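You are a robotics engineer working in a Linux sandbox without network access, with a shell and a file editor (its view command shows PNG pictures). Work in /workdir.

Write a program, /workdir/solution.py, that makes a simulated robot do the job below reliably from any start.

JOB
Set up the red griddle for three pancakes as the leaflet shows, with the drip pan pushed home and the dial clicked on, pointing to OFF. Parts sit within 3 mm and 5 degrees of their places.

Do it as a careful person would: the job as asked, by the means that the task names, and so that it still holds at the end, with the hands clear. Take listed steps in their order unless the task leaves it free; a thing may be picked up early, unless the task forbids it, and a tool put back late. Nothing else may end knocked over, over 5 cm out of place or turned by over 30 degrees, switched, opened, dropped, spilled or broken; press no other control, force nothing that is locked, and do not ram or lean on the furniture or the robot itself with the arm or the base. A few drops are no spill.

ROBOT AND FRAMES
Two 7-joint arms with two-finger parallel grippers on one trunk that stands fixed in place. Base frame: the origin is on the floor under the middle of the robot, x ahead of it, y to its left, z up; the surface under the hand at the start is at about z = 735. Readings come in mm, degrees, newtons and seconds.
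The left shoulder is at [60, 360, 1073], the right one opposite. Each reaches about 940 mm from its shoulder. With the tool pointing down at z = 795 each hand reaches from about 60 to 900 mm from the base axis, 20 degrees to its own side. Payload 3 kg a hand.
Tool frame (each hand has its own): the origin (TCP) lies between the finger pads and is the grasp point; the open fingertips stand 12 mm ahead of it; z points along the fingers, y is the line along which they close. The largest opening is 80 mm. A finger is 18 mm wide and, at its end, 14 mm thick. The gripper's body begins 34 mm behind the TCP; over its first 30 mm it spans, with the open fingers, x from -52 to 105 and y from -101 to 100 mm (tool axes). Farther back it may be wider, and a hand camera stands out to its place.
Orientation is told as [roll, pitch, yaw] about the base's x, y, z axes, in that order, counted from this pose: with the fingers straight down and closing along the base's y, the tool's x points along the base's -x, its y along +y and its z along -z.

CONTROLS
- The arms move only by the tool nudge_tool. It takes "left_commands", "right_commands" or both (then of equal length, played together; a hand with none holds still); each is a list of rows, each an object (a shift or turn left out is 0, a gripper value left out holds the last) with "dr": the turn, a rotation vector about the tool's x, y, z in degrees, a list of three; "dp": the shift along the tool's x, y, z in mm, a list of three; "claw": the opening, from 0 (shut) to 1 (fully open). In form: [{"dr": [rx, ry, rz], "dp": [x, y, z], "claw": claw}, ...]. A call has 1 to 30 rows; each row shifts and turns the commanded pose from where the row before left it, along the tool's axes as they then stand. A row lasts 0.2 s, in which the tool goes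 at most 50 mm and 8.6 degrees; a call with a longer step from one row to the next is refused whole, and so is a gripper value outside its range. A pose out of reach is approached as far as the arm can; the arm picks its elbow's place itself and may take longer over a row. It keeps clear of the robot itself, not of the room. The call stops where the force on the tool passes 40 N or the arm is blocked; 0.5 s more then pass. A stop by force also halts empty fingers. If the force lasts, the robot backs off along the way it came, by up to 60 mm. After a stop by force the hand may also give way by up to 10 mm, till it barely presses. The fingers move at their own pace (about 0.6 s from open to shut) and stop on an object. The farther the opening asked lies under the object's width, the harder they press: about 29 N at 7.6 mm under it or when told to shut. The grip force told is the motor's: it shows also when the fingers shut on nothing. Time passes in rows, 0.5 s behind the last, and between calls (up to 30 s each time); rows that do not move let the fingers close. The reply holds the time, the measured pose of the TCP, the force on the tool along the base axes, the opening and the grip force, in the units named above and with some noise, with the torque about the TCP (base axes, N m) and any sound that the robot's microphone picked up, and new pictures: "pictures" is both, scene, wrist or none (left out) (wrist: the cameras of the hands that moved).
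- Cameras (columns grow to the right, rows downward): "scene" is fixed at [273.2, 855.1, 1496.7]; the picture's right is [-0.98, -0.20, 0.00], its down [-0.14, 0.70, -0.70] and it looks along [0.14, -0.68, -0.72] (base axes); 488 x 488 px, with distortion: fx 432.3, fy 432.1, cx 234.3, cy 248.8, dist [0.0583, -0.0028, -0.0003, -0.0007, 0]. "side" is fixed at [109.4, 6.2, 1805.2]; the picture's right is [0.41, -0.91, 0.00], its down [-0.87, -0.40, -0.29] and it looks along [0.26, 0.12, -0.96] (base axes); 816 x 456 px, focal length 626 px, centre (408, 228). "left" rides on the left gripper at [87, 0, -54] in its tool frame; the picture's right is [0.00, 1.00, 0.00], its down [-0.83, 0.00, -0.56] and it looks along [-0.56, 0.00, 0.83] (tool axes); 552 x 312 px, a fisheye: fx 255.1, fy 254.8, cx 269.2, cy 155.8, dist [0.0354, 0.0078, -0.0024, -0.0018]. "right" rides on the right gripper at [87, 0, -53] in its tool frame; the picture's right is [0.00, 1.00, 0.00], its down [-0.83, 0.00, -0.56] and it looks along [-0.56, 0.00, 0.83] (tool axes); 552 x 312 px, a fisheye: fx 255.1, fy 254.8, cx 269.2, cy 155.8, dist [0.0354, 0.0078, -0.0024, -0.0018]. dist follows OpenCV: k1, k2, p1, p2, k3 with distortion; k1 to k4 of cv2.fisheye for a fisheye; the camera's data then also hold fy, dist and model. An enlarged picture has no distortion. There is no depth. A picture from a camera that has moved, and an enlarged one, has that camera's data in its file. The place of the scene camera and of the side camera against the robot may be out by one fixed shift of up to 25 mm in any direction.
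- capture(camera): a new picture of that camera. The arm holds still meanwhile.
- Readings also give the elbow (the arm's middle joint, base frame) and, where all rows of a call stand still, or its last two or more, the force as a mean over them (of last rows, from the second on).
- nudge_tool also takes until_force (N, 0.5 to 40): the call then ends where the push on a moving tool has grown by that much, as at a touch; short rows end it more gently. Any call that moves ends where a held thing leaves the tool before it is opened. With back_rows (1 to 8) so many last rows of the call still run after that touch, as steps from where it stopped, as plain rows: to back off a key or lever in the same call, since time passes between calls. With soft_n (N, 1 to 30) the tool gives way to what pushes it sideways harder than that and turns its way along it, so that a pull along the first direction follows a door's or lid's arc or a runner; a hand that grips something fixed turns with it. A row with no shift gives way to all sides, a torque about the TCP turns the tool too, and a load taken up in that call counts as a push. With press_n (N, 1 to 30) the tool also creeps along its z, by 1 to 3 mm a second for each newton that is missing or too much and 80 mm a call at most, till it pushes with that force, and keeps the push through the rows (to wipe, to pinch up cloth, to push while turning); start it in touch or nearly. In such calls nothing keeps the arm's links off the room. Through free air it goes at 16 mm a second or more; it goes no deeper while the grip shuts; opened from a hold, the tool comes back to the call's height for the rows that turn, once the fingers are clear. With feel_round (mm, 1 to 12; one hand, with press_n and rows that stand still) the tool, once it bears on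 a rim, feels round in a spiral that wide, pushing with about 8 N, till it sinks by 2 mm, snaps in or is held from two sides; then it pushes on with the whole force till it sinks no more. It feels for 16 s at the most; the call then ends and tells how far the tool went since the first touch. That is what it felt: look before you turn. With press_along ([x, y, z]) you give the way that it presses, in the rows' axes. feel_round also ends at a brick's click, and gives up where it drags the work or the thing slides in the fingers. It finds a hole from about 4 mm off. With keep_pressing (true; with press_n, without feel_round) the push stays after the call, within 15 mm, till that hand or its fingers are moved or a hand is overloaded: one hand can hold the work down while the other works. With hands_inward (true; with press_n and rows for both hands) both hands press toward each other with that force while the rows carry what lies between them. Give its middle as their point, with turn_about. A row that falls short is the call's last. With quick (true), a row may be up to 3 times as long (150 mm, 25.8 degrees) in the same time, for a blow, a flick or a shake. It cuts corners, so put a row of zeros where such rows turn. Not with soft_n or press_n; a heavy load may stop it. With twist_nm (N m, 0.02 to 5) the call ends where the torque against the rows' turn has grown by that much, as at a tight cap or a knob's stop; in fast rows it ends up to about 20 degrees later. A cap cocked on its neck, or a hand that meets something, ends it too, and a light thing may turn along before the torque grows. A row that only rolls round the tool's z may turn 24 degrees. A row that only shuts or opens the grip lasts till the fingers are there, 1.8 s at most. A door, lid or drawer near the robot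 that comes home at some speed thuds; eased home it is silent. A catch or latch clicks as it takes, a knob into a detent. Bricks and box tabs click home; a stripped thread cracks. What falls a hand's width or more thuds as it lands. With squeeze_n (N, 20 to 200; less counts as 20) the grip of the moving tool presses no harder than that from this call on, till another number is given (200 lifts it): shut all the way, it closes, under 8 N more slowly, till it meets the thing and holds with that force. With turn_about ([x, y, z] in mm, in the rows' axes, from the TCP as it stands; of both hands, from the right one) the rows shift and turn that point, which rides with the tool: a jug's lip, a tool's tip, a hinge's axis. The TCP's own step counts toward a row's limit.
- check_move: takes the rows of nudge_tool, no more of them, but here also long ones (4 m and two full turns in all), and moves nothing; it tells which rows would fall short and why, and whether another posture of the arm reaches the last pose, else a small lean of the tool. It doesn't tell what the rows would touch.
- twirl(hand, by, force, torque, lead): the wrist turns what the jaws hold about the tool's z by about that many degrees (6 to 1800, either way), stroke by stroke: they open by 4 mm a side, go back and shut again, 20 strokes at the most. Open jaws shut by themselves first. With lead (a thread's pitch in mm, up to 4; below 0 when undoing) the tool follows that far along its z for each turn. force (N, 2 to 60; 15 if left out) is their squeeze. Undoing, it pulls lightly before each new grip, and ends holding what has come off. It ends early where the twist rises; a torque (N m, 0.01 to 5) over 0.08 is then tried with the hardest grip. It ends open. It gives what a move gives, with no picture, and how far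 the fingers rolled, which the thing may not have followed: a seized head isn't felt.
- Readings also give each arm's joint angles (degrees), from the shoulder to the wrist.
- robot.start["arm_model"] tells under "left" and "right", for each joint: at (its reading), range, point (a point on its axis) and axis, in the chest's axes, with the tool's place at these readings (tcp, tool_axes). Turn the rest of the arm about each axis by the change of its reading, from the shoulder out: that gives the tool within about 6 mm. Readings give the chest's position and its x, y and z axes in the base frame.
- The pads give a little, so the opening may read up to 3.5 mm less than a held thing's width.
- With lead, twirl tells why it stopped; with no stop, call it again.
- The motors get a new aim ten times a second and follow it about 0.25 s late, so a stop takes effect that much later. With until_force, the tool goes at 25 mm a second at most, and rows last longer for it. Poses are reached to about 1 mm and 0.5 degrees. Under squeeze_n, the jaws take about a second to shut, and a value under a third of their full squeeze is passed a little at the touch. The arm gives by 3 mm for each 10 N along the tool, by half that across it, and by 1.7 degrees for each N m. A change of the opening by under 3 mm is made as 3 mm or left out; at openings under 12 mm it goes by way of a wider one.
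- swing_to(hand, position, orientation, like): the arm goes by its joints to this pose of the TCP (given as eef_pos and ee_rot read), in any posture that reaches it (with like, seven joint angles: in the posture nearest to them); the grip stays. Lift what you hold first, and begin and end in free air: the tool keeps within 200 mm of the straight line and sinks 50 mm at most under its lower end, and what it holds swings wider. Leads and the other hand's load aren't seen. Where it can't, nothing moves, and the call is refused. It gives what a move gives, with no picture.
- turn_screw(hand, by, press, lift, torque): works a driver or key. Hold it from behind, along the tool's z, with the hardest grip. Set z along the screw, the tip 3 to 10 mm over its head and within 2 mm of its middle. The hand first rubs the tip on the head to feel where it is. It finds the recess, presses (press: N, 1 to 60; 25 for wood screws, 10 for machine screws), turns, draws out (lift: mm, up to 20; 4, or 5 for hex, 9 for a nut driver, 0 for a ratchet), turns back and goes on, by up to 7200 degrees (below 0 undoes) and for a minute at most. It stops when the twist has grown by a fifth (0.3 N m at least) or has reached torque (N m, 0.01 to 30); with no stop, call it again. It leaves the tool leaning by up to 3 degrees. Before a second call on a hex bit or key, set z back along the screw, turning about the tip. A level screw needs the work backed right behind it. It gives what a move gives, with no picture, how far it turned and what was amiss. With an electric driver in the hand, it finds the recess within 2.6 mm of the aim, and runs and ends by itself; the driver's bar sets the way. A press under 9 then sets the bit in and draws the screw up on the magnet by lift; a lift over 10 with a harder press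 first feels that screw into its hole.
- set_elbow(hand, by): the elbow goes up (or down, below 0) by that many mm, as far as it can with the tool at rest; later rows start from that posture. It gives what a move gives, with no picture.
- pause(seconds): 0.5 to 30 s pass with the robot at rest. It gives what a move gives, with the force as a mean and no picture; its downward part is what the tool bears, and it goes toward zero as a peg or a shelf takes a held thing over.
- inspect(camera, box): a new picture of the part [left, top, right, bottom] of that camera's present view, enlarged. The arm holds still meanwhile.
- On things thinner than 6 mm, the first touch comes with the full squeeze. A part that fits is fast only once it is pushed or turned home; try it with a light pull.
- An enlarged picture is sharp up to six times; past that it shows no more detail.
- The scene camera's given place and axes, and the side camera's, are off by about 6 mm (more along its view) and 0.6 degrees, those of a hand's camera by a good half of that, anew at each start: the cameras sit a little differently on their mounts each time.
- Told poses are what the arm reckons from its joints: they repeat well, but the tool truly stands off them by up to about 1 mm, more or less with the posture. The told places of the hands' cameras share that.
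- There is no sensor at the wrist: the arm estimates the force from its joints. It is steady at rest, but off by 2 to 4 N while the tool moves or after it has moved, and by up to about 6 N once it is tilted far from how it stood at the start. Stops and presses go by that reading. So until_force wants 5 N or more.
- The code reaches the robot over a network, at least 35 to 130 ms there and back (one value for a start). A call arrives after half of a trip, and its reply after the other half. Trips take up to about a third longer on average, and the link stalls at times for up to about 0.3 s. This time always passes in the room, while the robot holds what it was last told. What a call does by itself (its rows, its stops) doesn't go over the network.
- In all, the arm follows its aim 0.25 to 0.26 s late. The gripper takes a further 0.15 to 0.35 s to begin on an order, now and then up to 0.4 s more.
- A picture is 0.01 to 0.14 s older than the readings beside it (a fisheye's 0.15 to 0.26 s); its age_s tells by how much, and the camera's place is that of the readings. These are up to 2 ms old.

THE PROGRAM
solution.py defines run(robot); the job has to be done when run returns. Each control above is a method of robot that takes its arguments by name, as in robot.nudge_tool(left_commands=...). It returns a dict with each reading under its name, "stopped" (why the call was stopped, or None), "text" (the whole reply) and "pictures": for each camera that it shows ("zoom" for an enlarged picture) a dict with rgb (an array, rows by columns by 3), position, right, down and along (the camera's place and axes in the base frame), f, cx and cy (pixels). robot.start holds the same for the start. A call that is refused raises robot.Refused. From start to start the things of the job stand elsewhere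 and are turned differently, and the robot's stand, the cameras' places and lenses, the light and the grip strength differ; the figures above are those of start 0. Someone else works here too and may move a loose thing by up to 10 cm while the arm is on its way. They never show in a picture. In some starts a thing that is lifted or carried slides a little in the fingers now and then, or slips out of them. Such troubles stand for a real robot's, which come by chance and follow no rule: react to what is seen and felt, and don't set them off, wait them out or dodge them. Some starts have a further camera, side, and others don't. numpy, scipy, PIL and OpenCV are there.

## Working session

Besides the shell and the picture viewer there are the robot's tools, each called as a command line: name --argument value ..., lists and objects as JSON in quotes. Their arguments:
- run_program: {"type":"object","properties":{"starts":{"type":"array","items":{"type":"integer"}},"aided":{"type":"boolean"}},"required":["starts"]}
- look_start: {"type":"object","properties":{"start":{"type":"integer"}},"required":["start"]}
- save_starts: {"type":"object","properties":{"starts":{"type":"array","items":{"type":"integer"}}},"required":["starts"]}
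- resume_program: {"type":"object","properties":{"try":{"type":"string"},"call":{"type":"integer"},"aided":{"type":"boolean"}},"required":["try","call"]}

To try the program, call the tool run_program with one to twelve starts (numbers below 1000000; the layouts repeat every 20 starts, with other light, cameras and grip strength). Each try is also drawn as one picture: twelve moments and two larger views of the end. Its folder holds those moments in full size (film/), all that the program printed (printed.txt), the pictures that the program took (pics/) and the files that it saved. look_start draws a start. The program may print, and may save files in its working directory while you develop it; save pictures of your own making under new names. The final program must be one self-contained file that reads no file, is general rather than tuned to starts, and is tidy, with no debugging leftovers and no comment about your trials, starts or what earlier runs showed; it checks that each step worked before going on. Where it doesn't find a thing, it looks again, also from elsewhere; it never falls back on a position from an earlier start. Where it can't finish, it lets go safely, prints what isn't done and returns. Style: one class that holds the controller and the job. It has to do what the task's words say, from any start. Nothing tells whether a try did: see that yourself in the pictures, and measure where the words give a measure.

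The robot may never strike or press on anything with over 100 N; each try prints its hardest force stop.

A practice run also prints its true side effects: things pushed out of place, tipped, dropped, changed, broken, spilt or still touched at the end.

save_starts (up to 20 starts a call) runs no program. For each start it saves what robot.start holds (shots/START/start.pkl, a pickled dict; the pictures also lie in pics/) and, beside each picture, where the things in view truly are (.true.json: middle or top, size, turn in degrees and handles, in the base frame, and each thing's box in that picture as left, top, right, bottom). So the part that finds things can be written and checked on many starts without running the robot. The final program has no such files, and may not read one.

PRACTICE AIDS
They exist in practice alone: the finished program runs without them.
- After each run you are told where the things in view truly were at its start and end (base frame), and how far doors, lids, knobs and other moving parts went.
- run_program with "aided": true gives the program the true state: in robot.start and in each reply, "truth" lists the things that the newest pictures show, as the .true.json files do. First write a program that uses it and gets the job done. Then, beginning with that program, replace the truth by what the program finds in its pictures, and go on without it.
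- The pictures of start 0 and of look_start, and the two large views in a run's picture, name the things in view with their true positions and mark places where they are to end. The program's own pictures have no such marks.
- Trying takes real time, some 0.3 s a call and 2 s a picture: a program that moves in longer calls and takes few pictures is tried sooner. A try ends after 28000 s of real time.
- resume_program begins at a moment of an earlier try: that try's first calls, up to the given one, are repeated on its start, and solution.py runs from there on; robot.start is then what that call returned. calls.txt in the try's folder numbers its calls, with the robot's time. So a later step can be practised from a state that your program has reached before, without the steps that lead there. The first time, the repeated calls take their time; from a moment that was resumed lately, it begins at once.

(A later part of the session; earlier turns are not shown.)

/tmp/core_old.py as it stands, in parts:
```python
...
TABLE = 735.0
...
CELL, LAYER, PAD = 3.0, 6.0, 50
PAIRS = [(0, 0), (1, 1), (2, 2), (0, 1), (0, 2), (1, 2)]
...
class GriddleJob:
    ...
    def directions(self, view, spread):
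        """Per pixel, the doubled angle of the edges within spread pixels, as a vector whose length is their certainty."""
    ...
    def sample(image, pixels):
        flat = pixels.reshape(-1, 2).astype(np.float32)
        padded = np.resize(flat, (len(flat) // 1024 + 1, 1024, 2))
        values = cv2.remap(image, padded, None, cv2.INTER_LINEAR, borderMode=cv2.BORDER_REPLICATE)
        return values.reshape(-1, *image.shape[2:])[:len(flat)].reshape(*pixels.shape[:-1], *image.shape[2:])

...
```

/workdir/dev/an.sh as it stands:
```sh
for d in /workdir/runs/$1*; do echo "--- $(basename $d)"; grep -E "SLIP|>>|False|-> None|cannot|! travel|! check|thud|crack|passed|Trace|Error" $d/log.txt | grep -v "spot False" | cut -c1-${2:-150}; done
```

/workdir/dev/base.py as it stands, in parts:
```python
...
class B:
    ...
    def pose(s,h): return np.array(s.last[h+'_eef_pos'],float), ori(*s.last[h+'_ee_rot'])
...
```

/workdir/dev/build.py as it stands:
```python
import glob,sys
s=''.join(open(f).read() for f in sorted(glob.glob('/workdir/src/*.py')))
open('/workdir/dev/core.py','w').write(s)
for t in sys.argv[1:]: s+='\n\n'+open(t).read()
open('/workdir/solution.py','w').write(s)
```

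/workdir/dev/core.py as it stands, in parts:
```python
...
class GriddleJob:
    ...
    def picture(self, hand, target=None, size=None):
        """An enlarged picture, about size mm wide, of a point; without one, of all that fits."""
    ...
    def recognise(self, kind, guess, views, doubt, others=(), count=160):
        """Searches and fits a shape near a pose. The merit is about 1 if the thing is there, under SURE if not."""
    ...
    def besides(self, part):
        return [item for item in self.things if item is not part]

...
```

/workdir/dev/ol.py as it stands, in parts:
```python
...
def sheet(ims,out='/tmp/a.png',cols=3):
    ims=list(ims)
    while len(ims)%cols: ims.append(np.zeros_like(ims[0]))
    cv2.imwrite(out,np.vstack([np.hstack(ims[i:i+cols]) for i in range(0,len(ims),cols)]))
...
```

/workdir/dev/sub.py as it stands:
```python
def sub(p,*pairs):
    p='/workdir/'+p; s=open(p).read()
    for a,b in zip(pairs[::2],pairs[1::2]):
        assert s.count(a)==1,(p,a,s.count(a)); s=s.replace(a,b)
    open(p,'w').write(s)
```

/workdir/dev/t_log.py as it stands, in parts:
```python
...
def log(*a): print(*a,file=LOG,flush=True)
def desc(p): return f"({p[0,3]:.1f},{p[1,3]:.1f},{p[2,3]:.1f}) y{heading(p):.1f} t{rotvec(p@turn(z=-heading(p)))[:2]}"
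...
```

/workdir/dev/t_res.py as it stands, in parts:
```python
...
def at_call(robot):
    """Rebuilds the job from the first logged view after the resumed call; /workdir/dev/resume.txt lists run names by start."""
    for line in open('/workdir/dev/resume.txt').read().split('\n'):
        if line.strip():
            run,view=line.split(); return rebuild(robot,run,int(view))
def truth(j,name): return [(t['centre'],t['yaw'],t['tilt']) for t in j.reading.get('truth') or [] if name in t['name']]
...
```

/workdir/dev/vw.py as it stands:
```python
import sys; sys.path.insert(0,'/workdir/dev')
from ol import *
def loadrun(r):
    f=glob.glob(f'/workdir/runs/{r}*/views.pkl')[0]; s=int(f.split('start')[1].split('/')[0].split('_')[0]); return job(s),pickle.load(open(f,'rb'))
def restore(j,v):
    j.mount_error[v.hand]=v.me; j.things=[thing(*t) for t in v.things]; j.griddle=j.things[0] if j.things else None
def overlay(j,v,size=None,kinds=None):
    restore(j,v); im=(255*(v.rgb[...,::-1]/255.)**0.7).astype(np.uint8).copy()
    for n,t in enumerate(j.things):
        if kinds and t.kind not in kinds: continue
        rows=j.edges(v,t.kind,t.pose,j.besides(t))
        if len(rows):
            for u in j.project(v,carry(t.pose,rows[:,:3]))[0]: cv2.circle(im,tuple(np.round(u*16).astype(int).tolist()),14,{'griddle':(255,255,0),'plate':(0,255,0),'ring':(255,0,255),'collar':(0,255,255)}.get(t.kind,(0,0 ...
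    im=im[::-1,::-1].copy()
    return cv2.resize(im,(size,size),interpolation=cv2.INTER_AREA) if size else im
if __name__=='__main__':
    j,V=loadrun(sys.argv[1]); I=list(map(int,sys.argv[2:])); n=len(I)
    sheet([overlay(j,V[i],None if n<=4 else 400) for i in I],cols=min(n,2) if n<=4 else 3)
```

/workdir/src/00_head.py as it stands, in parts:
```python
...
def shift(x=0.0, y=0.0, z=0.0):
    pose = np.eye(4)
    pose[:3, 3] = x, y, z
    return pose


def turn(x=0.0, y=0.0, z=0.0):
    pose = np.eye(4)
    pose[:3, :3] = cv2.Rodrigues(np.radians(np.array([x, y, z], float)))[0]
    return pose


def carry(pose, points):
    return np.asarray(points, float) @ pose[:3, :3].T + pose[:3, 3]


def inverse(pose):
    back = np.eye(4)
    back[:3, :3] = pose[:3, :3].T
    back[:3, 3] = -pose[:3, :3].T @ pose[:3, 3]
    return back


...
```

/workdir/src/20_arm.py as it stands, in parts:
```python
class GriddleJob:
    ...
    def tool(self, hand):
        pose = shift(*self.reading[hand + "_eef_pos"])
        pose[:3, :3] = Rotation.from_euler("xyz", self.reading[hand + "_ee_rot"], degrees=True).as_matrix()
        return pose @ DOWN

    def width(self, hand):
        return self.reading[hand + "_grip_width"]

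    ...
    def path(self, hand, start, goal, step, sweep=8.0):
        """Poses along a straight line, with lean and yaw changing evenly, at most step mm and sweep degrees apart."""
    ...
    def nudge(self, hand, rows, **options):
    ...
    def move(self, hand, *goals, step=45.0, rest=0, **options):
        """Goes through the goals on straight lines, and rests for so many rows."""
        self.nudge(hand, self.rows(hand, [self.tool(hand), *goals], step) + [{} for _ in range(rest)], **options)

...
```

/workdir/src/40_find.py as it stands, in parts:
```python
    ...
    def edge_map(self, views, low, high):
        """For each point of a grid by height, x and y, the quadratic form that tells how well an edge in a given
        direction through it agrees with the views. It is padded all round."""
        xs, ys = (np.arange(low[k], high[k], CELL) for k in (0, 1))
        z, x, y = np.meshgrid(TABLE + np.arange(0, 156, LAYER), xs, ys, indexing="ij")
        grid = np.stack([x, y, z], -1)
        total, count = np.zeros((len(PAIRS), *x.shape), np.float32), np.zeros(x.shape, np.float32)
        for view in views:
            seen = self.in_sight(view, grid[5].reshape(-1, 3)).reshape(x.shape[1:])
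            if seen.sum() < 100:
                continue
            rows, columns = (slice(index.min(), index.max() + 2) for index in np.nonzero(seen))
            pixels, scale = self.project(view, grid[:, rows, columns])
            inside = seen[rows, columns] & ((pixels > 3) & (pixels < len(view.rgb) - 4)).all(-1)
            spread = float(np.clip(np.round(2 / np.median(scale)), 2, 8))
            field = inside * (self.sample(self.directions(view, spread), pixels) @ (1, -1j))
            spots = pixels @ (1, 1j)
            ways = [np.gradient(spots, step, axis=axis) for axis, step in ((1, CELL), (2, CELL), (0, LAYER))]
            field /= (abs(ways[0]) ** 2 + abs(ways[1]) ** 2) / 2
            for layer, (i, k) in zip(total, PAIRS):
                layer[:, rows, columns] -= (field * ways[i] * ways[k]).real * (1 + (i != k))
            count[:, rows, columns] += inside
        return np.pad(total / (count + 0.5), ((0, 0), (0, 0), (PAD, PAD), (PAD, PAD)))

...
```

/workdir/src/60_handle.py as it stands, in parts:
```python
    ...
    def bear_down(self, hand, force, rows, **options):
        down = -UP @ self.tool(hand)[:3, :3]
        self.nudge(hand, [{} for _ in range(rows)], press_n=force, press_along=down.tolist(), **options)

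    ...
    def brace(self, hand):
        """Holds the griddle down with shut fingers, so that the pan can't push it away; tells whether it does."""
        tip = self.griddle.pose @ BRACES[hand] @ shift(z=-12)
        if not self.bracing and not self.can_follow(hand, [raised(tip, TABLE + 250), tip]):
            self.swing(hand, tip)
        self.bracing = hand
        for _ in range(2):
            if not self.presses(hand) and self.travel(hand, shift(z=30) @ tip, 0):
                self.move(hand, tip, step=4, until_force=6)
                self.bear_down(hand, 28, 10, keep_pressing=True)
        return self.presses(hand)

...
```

run_program --starts '[50,51,52,53,54,55,56,57,58,59]'

```text
start 50: the program ran to its end; ended at 585 s after 292 calls; force stops 0; side effects: none; picture: runs/027_start50/film.png
truly, at the start (base frame, mm): red griddle middle [587.0, 123.0, 765.0], turned -95.0 degrees; griddle plate middle [553.0, 555.0, 758.0], turned -164.0 degrees; pancake ring middle [423.0, 321.0, 763.0], turned 133.0 degrees; paper collar middle [532.0, -101.0, 769.0], turned 78.0 degrees; steam cover middle [398.0, -308.0, 786.0], turned 18.0 degrees; pancake ring middle [545.0, 371.0, 763.0], turned -90.0 degrees; paper collar middle [551.0, -176.0, 769.0], turned -90.0 degrees; steam cover middle [551.0, -273.0, 788.0], turned -90.0 degrees; pancake ring middle [648.0, 340.0, 763.0], turned 94.0 degrees; paper collar middle [697.0, -157.0, 769.0], turned -32.0 degrees; steam cover middle [653.0, -330.0, 786.0], turned 83.0 degrees; drip pan middle [432.0, -83.0, 754.0], turned -180.0 degrees; heat dial middle [621.0, -91.0, 752.0], turned -65.0 degrees; leaflet middle [850.0, 255.0, 868.0], turned -92.0 degrees; white prep board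 middle [551.0, -187.0, 739.0], turned -90.0 degrees; white prep board middle [545.0, 443.0, 739.0], turned -90.0 degrees
truly, at the end (base frame, mm): red griddle middle [587.0, 123.0, 765.0], turned -95.0 degrees; griddle plate middle [617.0, 121.0, 796.0], turned -95.0 degrees; pancake ring middle [620.0, 206.0, 806.0], turned 172.0 degrees; paper collar middle [620.0, 206.0, 812.0], turned 75.0 degrees; steam cover middle [621.0, 207.0, 831.0], turned 13.0 degrees; pancake ring middle [604.0, 35.0, 806.0], turned -80.0 degrees; paper collar middle [604.0, 34.0, 812.0], turned -51.0 degrees; steam cover middle [612.0, 122.0, 831.0], turned -96.0 degrees; pancake ring middle [612.0, 121.0, 806.0], turned 73.0 degrees; paper collar middle [612.0, 121.0, 812.0], turned 6.0 degrees; steam cover middle [604.0, 35.0, 831.0], turned 123.0 degrees; drip pan middle [526.0, 199.0, 755.0], turned -96.0 degrees; heat dial middle [519.0, 29.0, 792.0], turned -95.0 degrees; beater jar middle [685.0, -595.0, 791.0], turned -90.0 degrees; pump collar middle [660.0, 714.0, 744.0], turned -90.0 degrees; brass pinion middle [653.0, -705.0, 743.0], turned -90.0 degrees
The griddle is set up.

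start 51: the simulator could not run this start; take another

start 52: the program ran to its end; ended at 567 s after 282 calls; force stops 0; side effects: none; picture: runs/027_start52/film.png
truly, at the start (base frame, mm): red griddle middle [513.0, 170.0, 765.0], turned -89.0 degrees; griddle plate middle [505.0, 585.0, 758.0], turned 178.0 degrees; pancake ring middle [323.0, 297.0, 755.0], turned -58.0 degrees; paper collar middle [362.0, 55.0, 761.0], turned -46.0 degrees; steam cover middle [270.0, -164.0, 787.0], turned 86.0 degrees; pancake ring middle [443.0, 419.0, 763.0], turned -91.0 degrees; paper collar middle [445.0, -132.0, 769.0], turned -90.0 degrees; steam cover middle [449.0, -269.0, 788.0], turned -3.0 degrees; pancake ring middle [576.0, 441.0, 763.0], turned 66.0 degrees; paper collar middle [588.0, -49.0, 769.0], turned -97.0 degrees; steam cover middle [572.0, -282.0, 786.0], turned -79.0 degrees; drip pan middle [388.0, -47.0, 754.0], turned -90.0 degrees; heat dial middle [521.0, -90.0, 752.0], turned -10.0 degrees; leaflet middle [768.0, 263.0, 868.0], turned -83.0 degrees; beater whisk middle [685.0, -361.0, 819.0], turned -90.0 degrees; beater whisk middle [685.0, -429.0, 819.0], turned -90.0 degrees
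truly, at the end (base frame, mm): red griddle middle [513.0, 170.0, 765.0], turned -89.0 degrees; griddle plate middle [544.0, 170.0, 796.0], turned -89.0 degrees; pancake ring middle [537.0, 256.0, 806.0], turned -8.0 degrees; paper collar middle [541.0, 83.0, 812.0], turned -43.0 degrees; steam cover middle [537.0, 255.0, 831.0], turned 87.0 degrees; pancake ring middle [540.0, 171.0, 806.0], turned -138.0 degrees; paper collar middle [539.0, 171.0, 812.0], turned -140.0 degrees; steam cover middle [542.0, 85.0, 831.0], turned -2.0 degrees; pancake ring middle [541.0, 84.0, 806.0], turned 68.0 degrees; paper collar middle [537.0, 255.0, 812.0], turned -82.0 degrees; steam cover middle [540.0, 170.0, 831.0], turned -49.0 degrees; drip pan middle [445.0, 238.0, 755.0], turned -89.0 degrees; heat dial middle [457.0, 68.0, 792.0], turned -89.0 degrees; brass pinion middle [553.0, -711.0, 743.0], turned -90.0 degrees; brass pinion middle [553.0, -655.0, 743.0], turned -90.0 degrees; thumb nut middle [553.0, -772.0, 743.0], turned -90.0 degrees
The griddle is set up.

start 53: the program ran to its end; ended at 587 s after 306 calls; force stops 0; side effects: none; picture: runs/027_start53/film.png
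truly, at the start (base frame, mm): red griddle middle [611.0, 81.0, 765.0], turned -83.0 degrees; griddle plate middle [472.0, 510.0, 758.0], turned -97.0 degrees; pancake ring middle [428.0, 238.0, 759.0], turned 80.0 degrees; paper collar middle [465.0, -246.0, 769.0], turned 173.0 degrees; steam cover middle [433.0, -329.0, 788.0], turned -90.0 degrees; pancake ring middle [545.0, 321.0, 763.0], turned -90.0 degrees; paper collar middle [580.0, -214.0, 769.0], turned -87.0 degrees; steam cover middle [545.0, -329.0, 788.0], turned -90.0 degrees; pancake ring middle [663.0, 405.0, 763.0], turned -122.0 degrees; paper collar middle [694.0, -181.0, 769.0], turned 96.0 degrees; steam cover middle [657.0, -329.0, 788.0], turned -90.0 degrees; drip pan middle [430.0, -140.0, 754.0], turned -87.0 degrees; heat dial middle [556.0, -138.0, 752.0], turned -134.0 degrees; white prep board middle [545.0, -243.0, 739.0], turned -90.0 degrees; leaflet middle [856.0, 141.0, 868.0], turned -83.0 degrees; beater whisk middle [785.0, -461.0, 819.0], turned -90.0 degrees
truly, at the end (base frame, mm): red griddle middle [611.0, 81.0, 765.0], turned -83.0 degrees; griddle plate middle [642.0, 84.0, 796.0], turned -83.0 degrees; pancake ring middle [628.0, 168.0, 806.0], turned 57.0 degrees; paper collar middle [628.0, 168.0, 812.0], turned 166.0 degrees; steam cover middle [627.0, 169.0, 831.0], turned 108.0 degrees; pancake ring middle [638.0, 83.0, 806.0], turned -113.0 degrees; paper collar middle [647.0, -3.0, 812.0], turned -38.0 degrees; steam cover middle [647.0, -3.0, 831.0], turned -84.0 degrees; pancake ring middle [647.0, -3.0, 806.0], turned -119.0 degrees; paper collar middle [638.0, 83.0, 812.0], turned 41.0 degrees; steam cover middle [637.0, 84.0, 831.0], turned -80.0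 degrees; drip pan middle [537.0, 142.0, 756.0], turned -83.0 degrees; heat dial middle [565.0, -25.0, 792.0], turned -83.0 degrees; beater jar middle [685.0, -645.0, 791.0], turned -90.0 degrees; pump collar middle [660.0, 664.0, 744.0], turned -90.0 degrees; pump collar middle [665.0, 736.0, 744.0], turned -90.0 degrees
The griddle is set up.

start 54: the program ran to its end; ended at 585 s after 295 calls; force stops 1, the hardest at 40 N; side effects: none; picture: runs/027_start54/film.png
truly, at the start (base frame, mm): red griddle middle [507.0, 173.0, 765.0], turned -87.0 degrees; griddle plate middle [537.0, 577.0, 758.0], turned -15.0 degrees; pancake ring middle [333.0, 395.0, 763.0], turned 176.0 degrees; paper collar middle [343.0, -124.0, 769.0], turned -92.0 degrees; steam cover middle [303.0, -281.0, 785.0], turned 172.0 degrees; pancake ring middle [429.0, 415.0, 763.0], turned 161.0 degrees; paper collar middle [451.0, -130.0, 769.0], turned -92.0 degrees; steam cover middle [448.0, -227.0, 788.0], turned -92.0 degrees; pancake ring middle [543.0, 431.0, 763.0], turned -87.0 degrees; paper collar middle [559.0, -130.0, 769.0], turned -92.0 degrees; steam cover middle [560.0, -230.0, 788.0], turned -92.0 degrees; drip pan middle [396.0, -44.0, 754.0], turned -92.0 degrees; heat dial middle [523.0, -47.0, 752.0], turned -67.0 degrees; beater whisk middle [685.0, -361.0, 819.0], turned -90.0 degrees; whisk rack middle [685.0, -395.0, 800.0], turned -90.0 degrees; beater whisk middle [685.0, -429.0, 819.0], turned -90.0 degrees
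truly, at the end (base frame, mm): red griddle middle [507.0, 173.0, 765.0], turned -87.0 degrees; griddle plate middle [537.0, 174.0, 796.0], turned -87.0 degrees; pancake ring middle [527.0, 260.0, 806.0], turned 138.0 degrees; paper collar middle [537.0, 87.0, 812.0], turned -88.0 degrees; steam cover middle [537.0, 88.0, 831.0], turned 175.0 degrees; pancake ring middle [532.0, 174.0, 806.0], turned 119.0 degrees; paper collar middle [533.0, 174.0, 812.0], turned -132.0 degrees; steam cover middle [527.0, 260.0, 831.0], turned -88.0 degrees; pancake ring middle [537.0, 87.0, 806.0], turned -84.0 degrees; paper collar middle [527.0, 260.0, 812.0], turned -89.0 degrees; steam cover middle [531.0, 175.0, 831.0], turned -88.0 degrees; drip pan middle [436.0, 239.0, 755.0], turned -86.0 degrees; heat dial middle [454.0, 70.0, 792.0], turned -86.0 degrees; brass pinion middle [553.0, -711.0, 743.0], turned -90.0 degrees; brass pinion middle [553.0, -655.0, 743.0], turned -90.0 degrees; pump collar middle [560.0, 764.0, 744.0], turned -90.0 degrees
The griddle is set up.

start 55: the program ran to its end; ended at 552 s after 276 calls; force stops 0; side effects: none; picture: runs/027_start55/film.png
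truly, at the start (base frame, mm): red griddle middle [568.0, 234.0, 765.0], turned -85.0 degrees; griddle plate middle [495.0, 605.0, 758.0], turned 0.0 degrees; pancake ring middle [373.0, 440.0, 763.0], turned 19.0 degrees; paper collar middle [418.0, -86.0, 769.0], turned -72.0 degrees; steam cover middle [395.0, -232.0, 787.0], turned 175.0 degrees; pancake ring middle [494.0, 491.0, 763.0], turned -45.0 degrees; paper collar middle [410.0, 110.0, 761.0], turned -24.0 degrees; steam cover middle [495.0, -179.0, 788.0], turned -90.0 degrees; pancake ring middle [600.0, 475.0, 763.0], turned -90.0 degrees; paper collar middle [655.0, -37.0, 769.0], turned -147.0 degrees; steam cover middle [659.0, -195.0, 786.0], turned -149.0 degrees; drip pan middle [438.0, 3.0, 754.0], turned -90.0 degrees; heat dial middle [561.0, -73.0, 752.0], turned 41.0 degrees; beater whisk middle [735.0, -311.0, 819.0], turned -90.0 degrees; whisk rack middle [735.0, -345.0, 800.0], turned -90.0 degrees; white prep board middle [495.0, -93.0, 739.0], turned -90.0 degrees
truly, at the end (base frame, mm): red griddle middle [568.0, 234.0, 765.0], turned -85.0 degrees; griddle plate middle [598.0, 237.0, 796.0], turned -85.0 degrees; pancake ring middle [587.0, 322.0, 806.0], turned -22.0 degrees; paper collar middle [600.0, 150.0, 812.0], turned -68.0 degrees; steam cover middle [594.0, 236.0, 831.0], turned 179.0 degrees; pancake ring middle [593.0, 236.0, 806.0], turned -102.0 degrees; paper collar middle [593.0, 236.0, 812.0], turned -49.0 degrees; steam cover middle [587.0, 321.0, 831.0], turned -85.0 degrees; pancake ring middle [600.0, 150.0, 806.0], turned -71.0 degrees; paper collar middle [587.0, 322.0, 812.0], turned -142.0 degrees; steam cover middle [600.0, 151.0, 831.0], turned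 -115.0 degrees; drip pan middle [495.0, 298.0, 756.0], turned -85.0 degrees; heat dial middle [518.0, 130.0, 792.0], turned -85.0 degrees; thumb nut middle [603.0, -722.0, 743.0], turned -90.0 degrees; brass pinion middle [603.0, -661.0, 743.0], turned -90.0 degrees; thumb nut middle [603.0, -784.0, 743.0], turned -90.0 degrees
The griddle is set up.

start 56: the simulator could not run this start; take another

start 57: the program ran to its end; ended at 594 s after 294 calls; force stops 0; side effects: none; picture: runs/027_start57/film.png
truly, at the start (base frame, mm): red griddle middle [515.0, 119.0, 765.0], turned -85.0 degrees; griddle plate middle [445.0, 505.0, 758.0], turned 0.0 degrees; pancake ring middle [353.0, 262.0, 755.0], turned 178.0 degrees; paper collar middle [337.0, -179.0, 769.0], turned -90.0 degrees; steam cover middle [314.0, -329.0, 786.0], turned -137.0 degrees; pancake ring middle [361.0, 403.0, 763.0], turned -103.0 degrees; paper collar middle [449.0, -207.0, 769.0], turned -48.0 degrees; steam cover middle [436.0, -335.0, 786.0], turned -70.0 degrees; pancake ring middle [584.0, 385.0, 763.0], turned 24.0 degrees; paper collar middle [567.0, -102.0, 769.0], turned -71.0 degrees; steam cover middle [600.0, -301.0, 786.0], turned -117.0 degrees; drip pan middle [388.0, -97.0, 754.0], turned -90.0 degrees; heat dial middle [349.0, -4.0, 744.0], turned -176.0 degrees; beater whisk middle [685.0, -411.0, 819.0], turned -90.0 degrees; white prep board middle [445.0, -193.0, 739.0], turned -90.0 degrees; whisk rack middle [685.0, -445.0, 800.0], turned -90.0 degrees
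truly, at the end (base frame, mm): red griddle middle [515.0, 119.0, 765.0], turned -85.0 degrees; griddle plate middle [547.0, 122.0, 796.0], turned -85.0 degrees; pancake ring middle [542.0, 122.0, 806.0], turned 150.0 degrees; paper collar middle [549.0, 35.0, 812.0], turned -86.0 degrees; steam cover middle [549.0, 36.0, 831.0], turned -132.0 degrees; pancake ring middle [534.0, 207.0, 806.0], turned -143.0 degrees; paper collar middle [534.0, 207.0, 812.0], turned -43.0 degrees; steam cover middle [540.0, 122.0, 831.0], turned -65.0 degrees; pancake ring middle [549.0, 35.0, 806.0], turned 29.0 degrees; paper collar middle [543.0, 123.0, 812.0], turned -25.0 degrees; steam cover middle [534.0, 207.0, 831.0], turned -97.0 degrees; drip pan middle [443.0, 183.0, 755.0], turned -85.0 degrees; heat dial middle [466.0, 15.0, 792.0], turned -85.0 degrees; beater jar middle [585.0, -595.0, 791.0], turned -90.0 degrees; brass pinion middle [553.0, -705.0, 743.0], turned -90.0 degrees; pump collar middle [560.0, 714.0, 744.0], turned -90.0 degrees
The griddle is set up.

start 58: the program ran to its end; ended at 505 s after 260 calls; force stops 0; side effects: none; picture: runs/027_start58/film.png
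truly, at the start (base frame, mm): red griddle middle [581.0, 126.0, 765.0], turned -91.0 degrees; griddle plate middle [502.0, 506.0, 758.0], turned 2.0 degrees; pancake ring middle [370.0, 243.0, 755.0], turned -74.0 degrees; paper collar middle [387.0, -179.0, 769.0], turned -90.0 degrees; steam cover middle [331.0, -295.0, 786.0], turned 16.0 degrees; pancake ring middle [430.0, 383.0, 763.0], turned -69.0 degrees; paper collar middle [495.0, -182.0, 769.0], turned -90.0 degrees; steam cover middle [495.0, -279.0, 788.0], turned -90.0 degrees; pancake ring middle [628.0, 355.0, 763.0], turned -26.0 degrees; paper collar middle [639.0, -141.0, 769.0], turned -34.0 degrees; steam cover middle [652.0, -247.0, 788.0], turned 120.0 degrees; drip pan middle [375.0, -77.0, 754.0], turned 66.0 degrees; heat dial middle [558.0, -75.0, 752.0], turned -13.0 degrees; leaflet middle [829.0, 168.0, 868.0], turned -96.0 degrees; white prep board middle [495.0, -193.0, 739.0], turned -90.0 degrees; beater whisk middle [735.0, -411.0, 819.0], turned -90.0 degrees
truly, at the end (base frame, mm): red griddle middle [581.0, 126.0, 765.0], turned -91.0 degrees; griddle plate middle [611.0, 125.0, 796.0], turned -91.0 degrees; pancake ring middle [608.0, 211.0, 806.0], turned -31.0 degrees; paper collar middle [604.0, 38.0, 812.0], turned -97.0 degrees; steam cover middle [608.0, 212.0, 831.0], turned 15.0 degrees; pancake ring middle [605.0, 126.0, 806.0], turned -26.0 degrees; paper collar middle [608.0, 211.0, 812.0], turned -92.0 degrees; steam cover middle [607.0, 126.0, 831.0], turned -91.0 degrees; pancake ring middle [604.0, 39.0, 806.0], turned -13.0 degrees; paper collar middle [606.0, 126.0, 812.0], turned 8.0 degrees; steam cover middle [604.0, 40.0, 831.0], turned 119.0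 degrees; drip pan middle [516.0, 198.0, 756.0], turned -91.0 degrees; heat dial middle [520.0, 28.0, 792.0], turned -91.0 degrees; beater jar middle [635.0, -595.0, 791.0], turned -90.0 degrees; brass pinion middle [603.0, -705.0, 743.0], turned -90.0 degrees; pump collar middle [610.0, 714.0, 744.0], turned -90.0 degrees
The griddle is set up.

start 59: the program ran to its end; ended at 629 s after 318 calls; force stops 0; side effects: none; picture: runs/027_start59/film.png
truly, at the start (base frame, mm): red griddle middle [514.0, 222.0, 765.0], turned -91.0 degrees; griddle plate middle [413.0, 664.0, 758.0], turned 25.0 degrees; pancake ring middle [330.0, 483.0, 763.0], turned 54.0 degrees; paper collar middle [335.0, -76.0, 769.0], turned -91.0 degrees; steam cover middle [329.0, -176.0, 788.0], turned -91.0 degrees; pancake ring middle [426.0, 470.0, 763.0], turned -163.0 degrees; paper collar middle [418.0, -37.0, 769.0], turned -142.0 degrees; steam cover middle [461.0, -151.0, 788.0], turned 34.0 degrees; pancake ring middle [546.0, 461.0, 763.0], turned 53.0 degrees; paper collar middle [590.0, -77.0, 769.0], turned 169.0 degrees; steam cover middle [597.0, -220.0, 785.0], turned 0.0 degrees; drip pan middle [328.0, 78.0, 751.0], turned 25.0 degrees; heat dial middle [497.0, 17.0, 752.0], turned -128.0 degrees; white prep board middle [442.0, -92.0, 739.0], turned -91.0 degrees; leaflet middle [740.0, 153.0, 868.0], turned -89.0 degrees; beater whisk middle [685.0, -311.0, 819.0], turned -90.0 degrees
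truly, at the end (base frame, mm): red griddle middle [514.0, 222.0, 765.0], turned -91.0 degrees; griddle plate middle [545.0, 221.0, 796.0], turned -91.0 degrees; pancake ring middle [541.0, 308.0, 806.0], turned 84.0 degrees; paper collar middle [539.0, 135.0, 812.0], turned -135.0 degrees; steam cover middle [539.0, 221.0, 831.0], turned -95.0 degrees; pancake ring middle [539.0, 221.0, 806.0], turned -119.0 degrees; paper collar middle [540.0, 221.0, 812.0], turned 173.0 degrees; steam cover middle [540.0, 307.0, 831.0], turned 34.0 degrees; pancake ring middle [539.0, 135.0, 806.0], turned 52.0 degrees; paper collar middle [541.0, 308.0, 812.0], turned 170.0 degrees; steam cover middle [538.0, 135.0, 831.0], turned 40.0 degrees; drip pan middle [448.0, 293.0, 756.0], turned -91.0 degrees; heat dial middle [454.0, 123.0, 792.0], turned -90.0 degrees; thumb nut middle [553.0, -722.0, 743.0], turned -90.0 degrees; brass pinion middle [553.0, -661.0, 743.0], turned -90.0 degrees; thumb nut middle [553.0, -784.0, 743.0], turned -90.0 degrees
The griddle is set up.
```

```bash
cd /workdir; ls runs | grep 027; ls -la runs/027_start51 runs/027_start56 2>&1 | head -20; sh dev/an.sh 027 170 | grep -v "put_aside\|>> review"; ls runs/027_start50; df -h /workdir | tail -1; grep -h "^end" runs/027*/log.txt
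```

```text
027_start50
027_start51
027_start52
027_start53
027_start54
027_start55
027_start56
027_start57
027_start58
027_start59
runs/027_start51:
total 112
drwxr-xr-x  4 agent agent  4096 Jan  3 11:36 .
drwxr-xr-x 74 agent agent  4096 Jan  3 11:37 ..
drwxr-xr-x  2 agent agent  4096 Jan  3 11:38 .link
-rw-r--r--  1 agent agent   167 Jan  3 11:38 log.txt
drwxr-xr-x  2 agent agent  4096 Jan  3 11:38 pics
-rw-r--r--  1 agent agent     0 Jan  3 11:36 printed.txt
-rw-r--r--  1 agent agent 93696 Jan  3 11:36 solution.py

runs/027_start56:
total 112
drwxr-xr-x  4 agent agent  4096 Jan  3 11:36 .
drwxr-xr-x 74 agent agent  4096 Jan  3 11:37 ..
drwxr-xr-x  2 agent agent  4096 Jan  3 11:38 .link
-rw-r--r--  1 agent agent   167 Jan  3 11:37 log.txt
drwxr-xr-x  2 agent agent  4096 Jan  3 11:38 pics
-rw-r--r--  1 agent agent     0 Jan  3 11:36 printed.txt
-rw-r--r--  1 agent agent 93696 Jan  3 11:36 solution.py
--- 027_start50
   confirm v28 False [0.14 0.27] d (0.0,0.0,0.0) y0.0 t[0. 0.] z6.9 lean 0.0 
  >> look_for call 66
  approach -> False
   confirm v97 False [0.38] d (0.0,0.0,0.0) y0.0 t[0. 0.] z9.4 lean 0.7 
  >> look_for call 261
--- 027_start51
--- 027_start52
   SLIP plate part at (-368.9,-9.7,61.7) y-81.2 t[0.1 0.3]
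   ! travel left miss [324.2  81.2] w0.0 F[-0.3  0.8  1. ] J[-4, 16, -11, 144, 8, 21, -12] strain 0.96
  line_up -> None w0.0 F[-0.3  0.8  1. ] J[-4, 16, -11, 144, 8, 21, -12]
  >> look_for call 55
  check -> False off [371.5  15.4  81.3]
--- 027_start53
   SLIP cover part at (371.3,2.9,136.5) y97.2 t[1.4 3.7]
   ! call 166 t307.1 nudge_tool stopped in row 10 (right hand): the held thing left the tool; the commanded pose is now the measured one ['heard: thud']
   ! travel right miss [464.1 172.2] w0.0 F[-0.3  1.2  0.5] J[-1, 23, 8, 102, -2, 69, -7] strain 0.02
  line_up -> None w0.0 F[-0.3  1.2  0.5] J[-1, 23, 8, 102, -2, 69, -7]
  >> look_for call 168
  check -> False off [457.5  85.6   4. ]
   confirm v72 False [-0.40 -0.42] d (0.0,0.0,0.0) y0.0 t[0. 0.] z8.2 lean 1.5 
  >> look_for call 185
  approach -> False
--- 027_start54
   ! call 225 t438.4 nudge_tool stopped in row 12 (left hand): the force on the tool passed its limit at 40 N (the readings are from after the stop); the commande 
  push -> False off [ 1.7 96.6  0.2] w25.6 F[ 1.   0.  -2.2] J[42, 48, 28, 104, -51, 38, 101] yaw 2 strain 0.00
  check -> False off [419.3 -45.4   0.7]
--- 027_start55
   confirm v28 False [0.07 0.06] d (0.0,0.0,0.0) y0.0 t[0. 0.] z7.3 lean 0.0 
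  >> look_for call 66
  approach -> False
  approach -> False
--- 027_start56
--- 027_start57
   confirm v34 False [0.09 0.20] d (0.0,0.0,0.0) y0.0 t[0. 0.] z-0.5 lean 0.0 
  >> look_for call 83
  approach -> False
   ! check 13 rows: left hand would fall short: row 5 (row 5: the arm would meet the other arm; short by 10.0 mm and 2.0 degrees; another posture of the arm reaches the l
  >> swing left False w18.1 F[ 0.7 -0.1  0. ] J[1, 9, -38, 110, 6, 63, -40] -> w18.1 F[ 1.8 -0.1  0.2] J[1, 9, -38, 110, 6, 63, -40]
   ! check 13 rows: left hand would fall short: row 5 (row 5: the arm would meet the other arm; short by 10.0 mm and 2.0 degrees; another posture of the arm reaches the l
   ! check 6 rows: left hand would fall short: row 5 (row 5: the arm would meet the other arm; short by 10.0 mm and 2.0 degrees; another posture of the arm reaches the la
  cannot do
--- 027_start58
--- 027_start59
   SLIP cover part at (435.6,85.6,71.2) y45.7 t[-4.6  5.4]
   ! travel right miss [366.3  44.9] w0.0 F[ 2.8 -1.5 -0.8] J[10, 18, 3, 123, 8, 42, 52] strain 0.00
  line_up -> None w0.0 F[ 2.8 -1.5 -0.8] J[10, 18, 3, 123, 8, 42, 52]
  >> look_for call 201
  check -> False off [355.7  19.6   7.1]
   SLIP dial part at (263.8,-33.6,77.9) y-0.1 t[ 0.  -0.4]
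   ! travel right miss [166.    0.4] w0.0 F[2.6 0.7 0.8] J[17, 21, 18, 136, -37, 20, 69] strain 0.00
  line_up -> None w0.0 F[2.6 0.7 0.8] J[17, 21, 18, 136, -37, 20, 69]
  >> look_for call 280
  check -> False off [165.7  29.6   0.4]
calls.txt
film
film.png
log.txt
pics
printed.txt
solution.py
views.pkl
/dev/vda        252G  9.6G   72G  12% /
end 584.6 (585.9,123.1,735.0) y-95.6 t[0. 0.] cpu 119
end 566.5 (512.6,169.0,735.1) y-88.9 t[0. 0.] cpu 117
end 586.8 (611.7,80.1,735.0) y-83.5 t[0. 0.] cpu 112
end 584.7 (506.6,173.0,735.2) y-86.8 t[0. 0.] cpu 97
end 551.7 (567.5,234.2,734.8) y-85.3 t[0. 0.] cpu 100
end 594.0 (515.1,119.8,734.6) y-85.0 t[0. 0.] cpu 118
end 504.9 (580.0,126.6,734.3) y-91.2 t[0. 0.] cpu 92
end 628.8 (512.8,221.3,734.7) y-90.6 t[0. 0.] cpu 118
```

View /workdir/runs/027_start54/film.png

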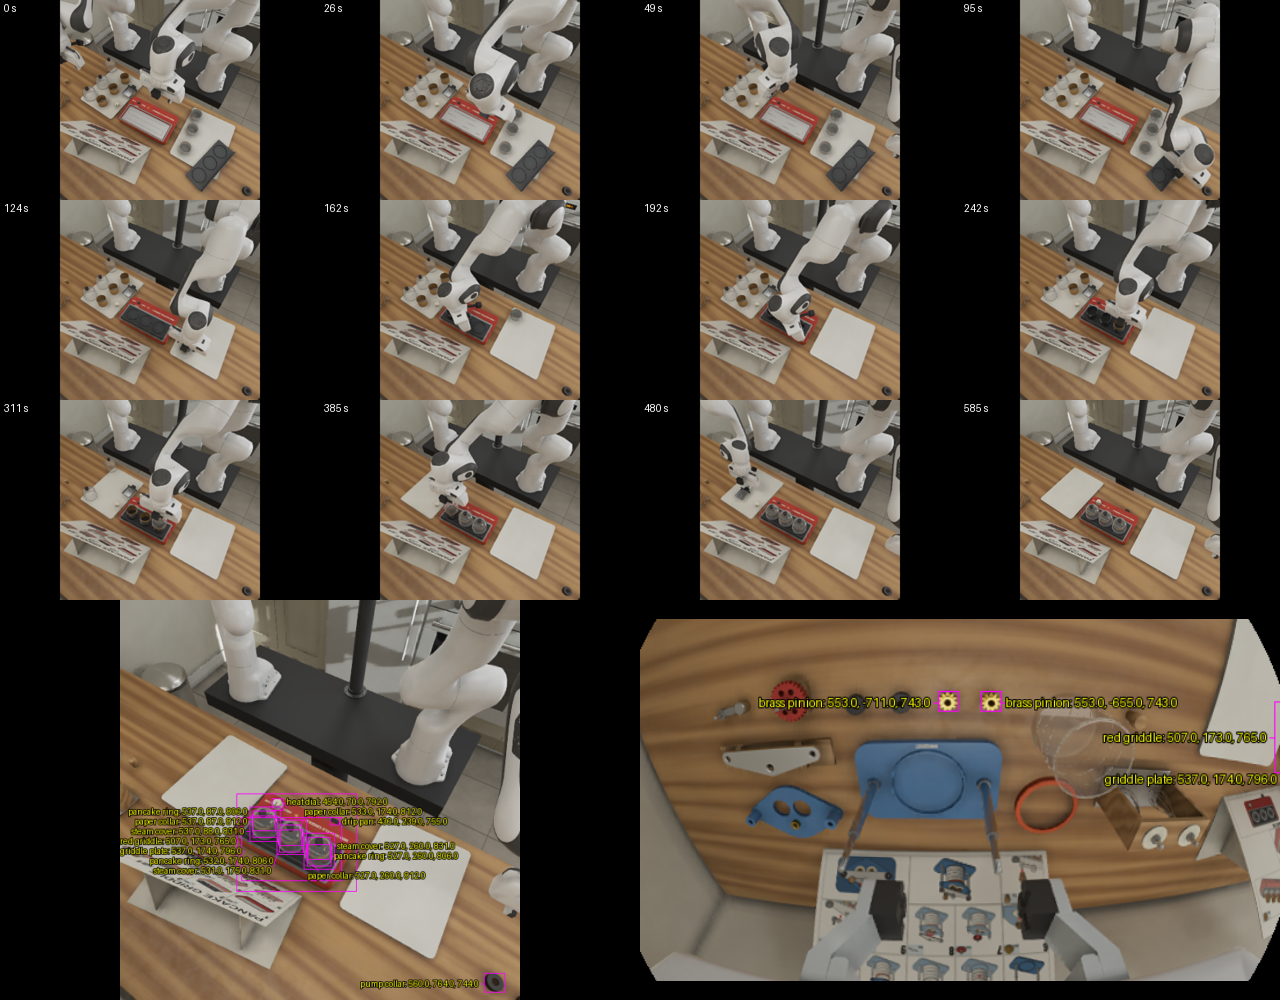

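```bash
cd /workdir; grep -E "base v" runs/027_start54/log.txt | cut -c1-100 | tail -9; cat > /tmp/q.py <<'E'
import sys; sys.path.insert(0,'/workdir/dev')
from vw import *
j,V=loadrun('027_start54'); G=shift(506.6,173.0,735.1)@turn(z=-86.8)
for i in (83,84,85,86):
    restore(j,V[i]); print(i,desc(inverse(G)@j.griddle.pose))
v=V[84]
for k in range(8):
    restore(j,v); p,m=j.recognise('griddle',j.griddle.pose,[v],(2,2,.8,.1,.1,.5),j.besides(j.griddle),160); print(desc(inverse(G)@p),round(m,2))
sheet([overlay(j,V[i]) for i in (84,85)],cols=2)
E
python3 /tmp/q.py
```

```text
   base v84 True [0.96] d (1.1,-1.1,0.0) y-0.5 t[0. 0.] z0.0
   base v85 True [0.94] d (-2.0,-1.9,-0.2) y0.4 t[0. 0.] z-0.2
   base v88 True [1.04] d (-0.5,0.3,0.0) y0.3 t[0. 0.] z0.0
   base v94 True [1.06] d (-1.0,-0.7,0.5) y0.2 t[0. 0.] z0.6
   base v95 True [1.10] d (0.3,1.0,-0.3) y0.0 t[0. 0.] z0.3
   base v96 True [1.10] d (0.2,1.0,-0.4) y0.0 t[0. 0.] z0.2
   base v97 True [1.08] d (1.1,0.8,-0.3) y-0.1 t[0. 0.] z0.3
   base v102 True [0.99] d (-0.8,0.2,0.3) y-0.0 t[0. 0.] z0.6
   base v105 True [1.08] d (-0.0,0.1,-0.4) y0.0 t[0. 0.] z0.2
83 (0.0,0.3,-0.1) yaw 0.0 lean 0.0
84 (0.0,0.3,-0.1) yaw 0.0 lean 0.0
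85 (1.1,-0.8,-0.1) yaw -0.5 lean 0.0
86 (1.1,-0.8,-0.1) yaw -0.5 lean 0.0
(0.2,-1.9,0.5) yaw -0.3 lean 0.0 1.05
(0.9,-1.1,0.2) yaw -0.4 lean 0.0 1.04
(1.0,-0.9,0.1) yaw -0.4 lean 0.1 0.99
(0.9,-1.0,0.1) yaw -0.4 lean 0.0 1.0
(0.2,-1.7,0.5) yaw -0.3 lean 0.0 1.05
(0.9,-1.0,0.1) yaw -0.3 lean 0.0 1.01
(-0.5,-1.3,0.2) yaw 0.2 lean 0.0 1.07
(1.0,-1.0,0.1) yaw -0.4 lean 0.1 1.03
```

View /tmp/a.png

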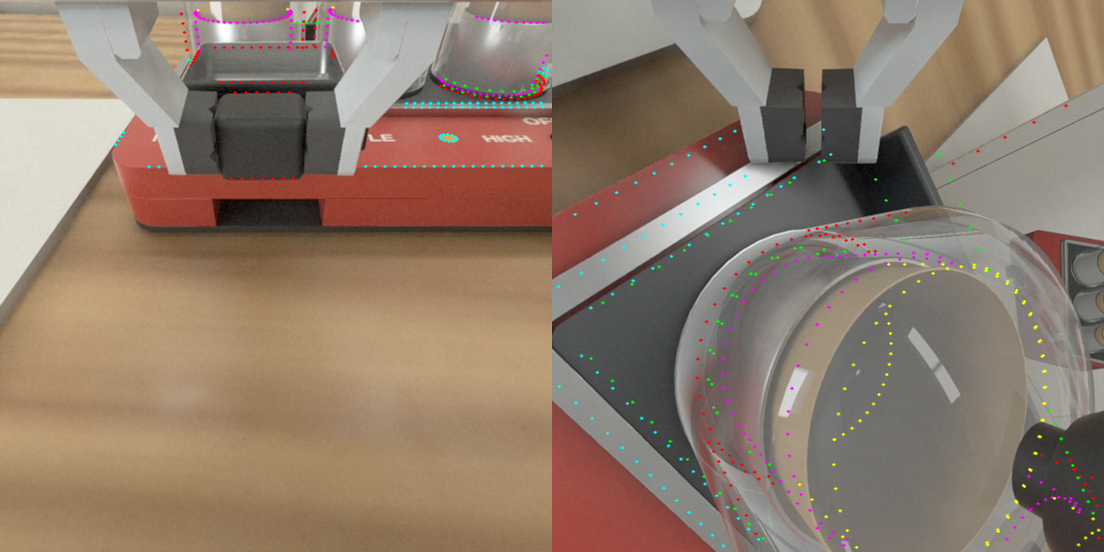

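```bash
cd /workdir; cat > dev/t_x.py <<'E'
def experiment(robot):
    j=at_call(robot); h='right'; G=shift(506.6,173.0,735.1)@turn(z=-86.8)
    def st(): r=j.reading; return f"L{carry(inverse(G)@j.tool('left'),(0,0,12))} w{j.width('left')} F{np.array(r['left_contact_force'])} R{carry(inverse(G)@j.tool(h),(0,0,0))} F{np.array(r['right_contact_force'])} {str(j.stopped)[:60]}"
    log(st()); j.move(h,shift(*j.griddle.pose[:3,1]*0.1)@j.tool(h),rest=2); log(st(),truth(j,'drip'))
    a=j.griddle.pose[:3,1]@j.tool(h)[:3,:3]
    for k in range(9):
        j.nudge(h,[{'dp':(a*2.5).tolist()} for _ in range(2)],until_force=30); log(st())
        if j.stopped: break
    j.picture(h); log(truth(j,'drip'),truth(j,'red griddle')); j.picture('left')
E
echo "027_start54 85" > dev/resume.txt; python3 dev/build.py dev/t_log.py dev/t_res.py dev/t_tumble.py dev/t_x.py; sed -n '219,226p' runs/027_start54/calls.txt
```

```text
219 420.9 s inspect
220 421.4 s check_move
221 426.5 s nudge_tool
222 428.9 s nudge_tool
223 431.6 s nudge_tool
224 435.4 s nudge_tool
225 438.4 s nudge_tool
226 438.6 s inspect
```

resume_program --try "027_start54" --call 224 --aided true

```text
start 54: the program ran to its end; ended at 445 s after 12 calls; force stops 0; side effects: griddle base is still touched; griddle pan is still touched; picture: runs/028_start54/film.png
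truly, at the start (base frame, mm): red griddle middle [507.0, 173.0, 765.0], turned -87.0 degrees; griddle plate middle [537.0, 577.0, 758.0], turned -15.0 degrees; pancake ring middle [333.0, 395.0, 763.0], turned 176.0 degrees; paper collar middle [343.0, -124.0, 769.0], turned -92.0 degrees; steam cover middle [303.0, -281.0, 785.0], turned 172.0 degrees; pancake ring middle [429.0, 415.0, 763.0], turned 161.0 degrees; paper collar middle [451.0, -130.0, 769.0], turned -92.0 degrees; steam cover middle [448.0, -227.0, 788.0], turned -92.0 degrees; pancake ring middle [543.0, 431.0, 763.0], turned -87.0 degrees; paper collar middle [559.0, -130.0, 769.0], turned -92.0 degrees; steam cover middle [560.0, -230.0, 788.0], turned -92.0 degrees; drip pan middle [396.0, -44.0, 754.0], turned -92.0 degrees; heat dial middle [523.0, -47.0, 752.0], turned -67.0 degrees; beater whisk middle [685.0, -361.0, 819.0], turned -90.0 degrees; whisk rack middle [685.0, -395.0, 800.0], turned -90.0 degrees; beater whisk middle [685.0, -429.0, 819.0], turned -90.0 degrees
truly, at the end (base frame, mm): red griddle middle [507.0, 173.0, 765.0], turned -87.0 degrees; griddle plate middle [537.0, 174.0, 796.0], turned -87.0 degrees; pancake ring middle [526.0, 260.0, 806.0], turned 138.0 degrees; paper collar middle [537.0, 87.0, 812.0], turned -88.0 degrees; steam cover middle [537.0, 88.0, 831.0], turned 175.0 degrees; pancake ring middle [532.0, 174.0, 806.0], turned 119.0 degrees; paper collar middle [533.0, 174.0, 812.0], turned -132.0 degrees; steam cover middle [527.0, 260.0, 831.0], turned -88.0 degrees; pancake ring middle [537.0, 87.0, 806.0], turned -84.0 degrees; paper collar middle [527.0, 260.0, 812.0], turned -89.0 degrees; steam cover middle [531.0, 175.0, 831.0], turned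 -88.0 degrees; drip pan middle [395.0, 238.0, 755.0], turned -88.0 degrees; heat dial middle [523.0, -47.0, 752.0], turned -67.0 degrees; white prep board middle [435.0, 494.0, 739.0], turned -87.0 degrees; leaflet middle [763.0, 85.0, 868.0], turned -81.0 degrees; white prep board middle [451.0, -141.0, 739.0], turned -92.0 degrees
```

```bash
cd /workdir; cat runs/028*/log.txt | cut -c1-200
```

```text
L[-137.9   54.5   58.1] w0.0 F[-9.  -0.8 30.4] R[ -71.2 -186.9   24.3] F[ 0.4  0.9 -0.6] None
L[-137.9   54.5   58.1] w0.0 F[-8.6 -0.9 29.3] R[ -71.3 -186.9   24.2] F[ 0.7  0.5 -0.3] None [([356.0, 236.0, 755.0], -87.0, 0)]
L[-137.9   54.5   58.1] w0.0 F[-8.6 -0.9 29.5] R[ -70.9 -181.6   24.6] F[-0.3 -0.5 -0.3] None
L[-138.6   54.5   57.4] w0.0 F[-7.9  0.3 27.2] R[ -71.1 -175.6   25.1] F[-1.5  0.1 -0.9] None
L[-138.6   54.5   57.4] w0.0 F[-7.7  0.  27.2] R[ -71.3 -171.    24.7] F[-0.6  0.8 -1.7] None
L[-138.6   54.5   57.4] w0.0 F[-6.9  0.3 26.6] R[ -71.6 -170.6   24.7] F[-9.7 -3.5 -0.2] None
L[-138.6   54.5   57.4] w0.0 F[-6.6  0.3 26.3] R[ -71.3 -168.1   24.4] F[-14.5  -5.4   1. ] None
L[-138.6   54.5   57.4] w0.0 F[-7.9  0.6 28.2] R[ -71.1 -163.4   24.4] F[-13.7  -5.2   1.6] None
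L[-138.6   54.5   57.4] w0.0 F[-7.5  0.  29.3] R[ -71.2 -157.8   24.5] F[-14.8  -4.4   1.4] None
L[-138.6   54.5   57.4] w0.0 F[-7.8  0.1 29.4] R[ -71.4 -153.2   24.5] F[-14.5  -3.1   1. ] None
L[-138.6   54.5   57.4] w0.0 F[-7.6  0.1 29.3] R[ -71.1 -147.6   24.7] F[-15.9  -4.9   2.1] None
[([395.0, 238.0, 755.0], -88.0, 0)] [([507.0, 173.0, 765.0], -87.0, 0)]
```

```bash
cd /workdir/dev; python3 - <<'E'
from sub import sub
sub('src/40_find.py','''        z, x, y = np.meshgrid(TABLE + np.arange(0, 156, LAYER), xs, ys, indexing="ij")
        grid = np.stack([x, y, z], -1)
        total, count = np.zeros((len(PAIRS), *x.shape), np.float32), np.zeros(x.shape, np.float32)
''','''        z, x, y = np.meshgrid(TABLE + np.arange(0, 156, LAYER), xs, ys, indexing="ij", copy=False)
        grid = np.stack([x, y, z], -1, dtype=np.float32)
        padded = np.zeros((len(PAIRS), *np.add(x.shape, (0, 2 * PAD, 2 * PAD))), np.float32)
        total, count = padded[..., PAD:-PAD, PAD:-PAD], np.full(x.shape, 0.5, np.float32)
''','''            field = inside * (self.sample(self.directions(view, spread), pixels) @ (1, -1j))
            spots = pixels @ (1, 1j)
''','''            field = inside * self.sample(self.directions(view, spread), pixels).view(np.complex64)[..., 0].conj()
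            spots = pixels.astype(np.float32).view(np.complex64)[..., 0]
''','''        return np.pad(total / (count + 0.5), ((0, 0), (0, 0), (PAD, PAD), (PAD, PAD)))''','''        total /= count
        return padded''')
sub('src/60_handle.py','self.bear_down(hand, 28, 10','self.bear_down(hand, 26, 10')
E
cd ..; python3 dev/build.py dev/t_log.py; python3 -c "import numpy; print(numpy.__version__)"; cat >> /tmp/m.py <<'E'
import core_old
jo=core_old.GriddleJob(j.robot); jo.mount_error=j.mount_error
lo,hi=j.griddle.pose[:2,3]-(320,570),j.griddle.pose[:2,3]+(220,570)
print(abs(jo.edge_map(views,lo,hi)-j.edge_map(views,lo,hi)).max())
E
PYTHONPATH=/tmp python3 /tmp/m.py | tail -5
```

```text
2.3.5Traceback (most recent call last):
  File "/tmp/m.py", line 2, in <module>
    from vw import *
  File "/workdir/dev/vw.py", line 2, in <module>
    from ol import *
  File "/workdir/dev/ol.py", line 3, in <module>
    import importlib,core
  File "/workdir/dev/core.py", line 12, in <module>
    import cv2
ModuleNotFoundError: No module named 'cv2'
```

```bash
cd /workdir; sed -i 's/^import core_old/sys.path.insert(0,"\/tmp"); import core_old/' /tmp/m.py; python3 /tmp/m.py | tail -5
```

```text
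leaflet [111, 230]
map [219, 338] 79 float32
detect [167, 354] 14 25.876020908355713
[[1.0, ('directions', 4.0), ('directions', 2.0), ('directions', 1.0)], [1.0, ('directions', 4.0), ('directions', 2.0), ('directions', 1.0)], [1.0, ('directions', 4.0), ('directions', 2.0), ('directions', 1.0)]] (552, 552, 3)
0.06311244
```

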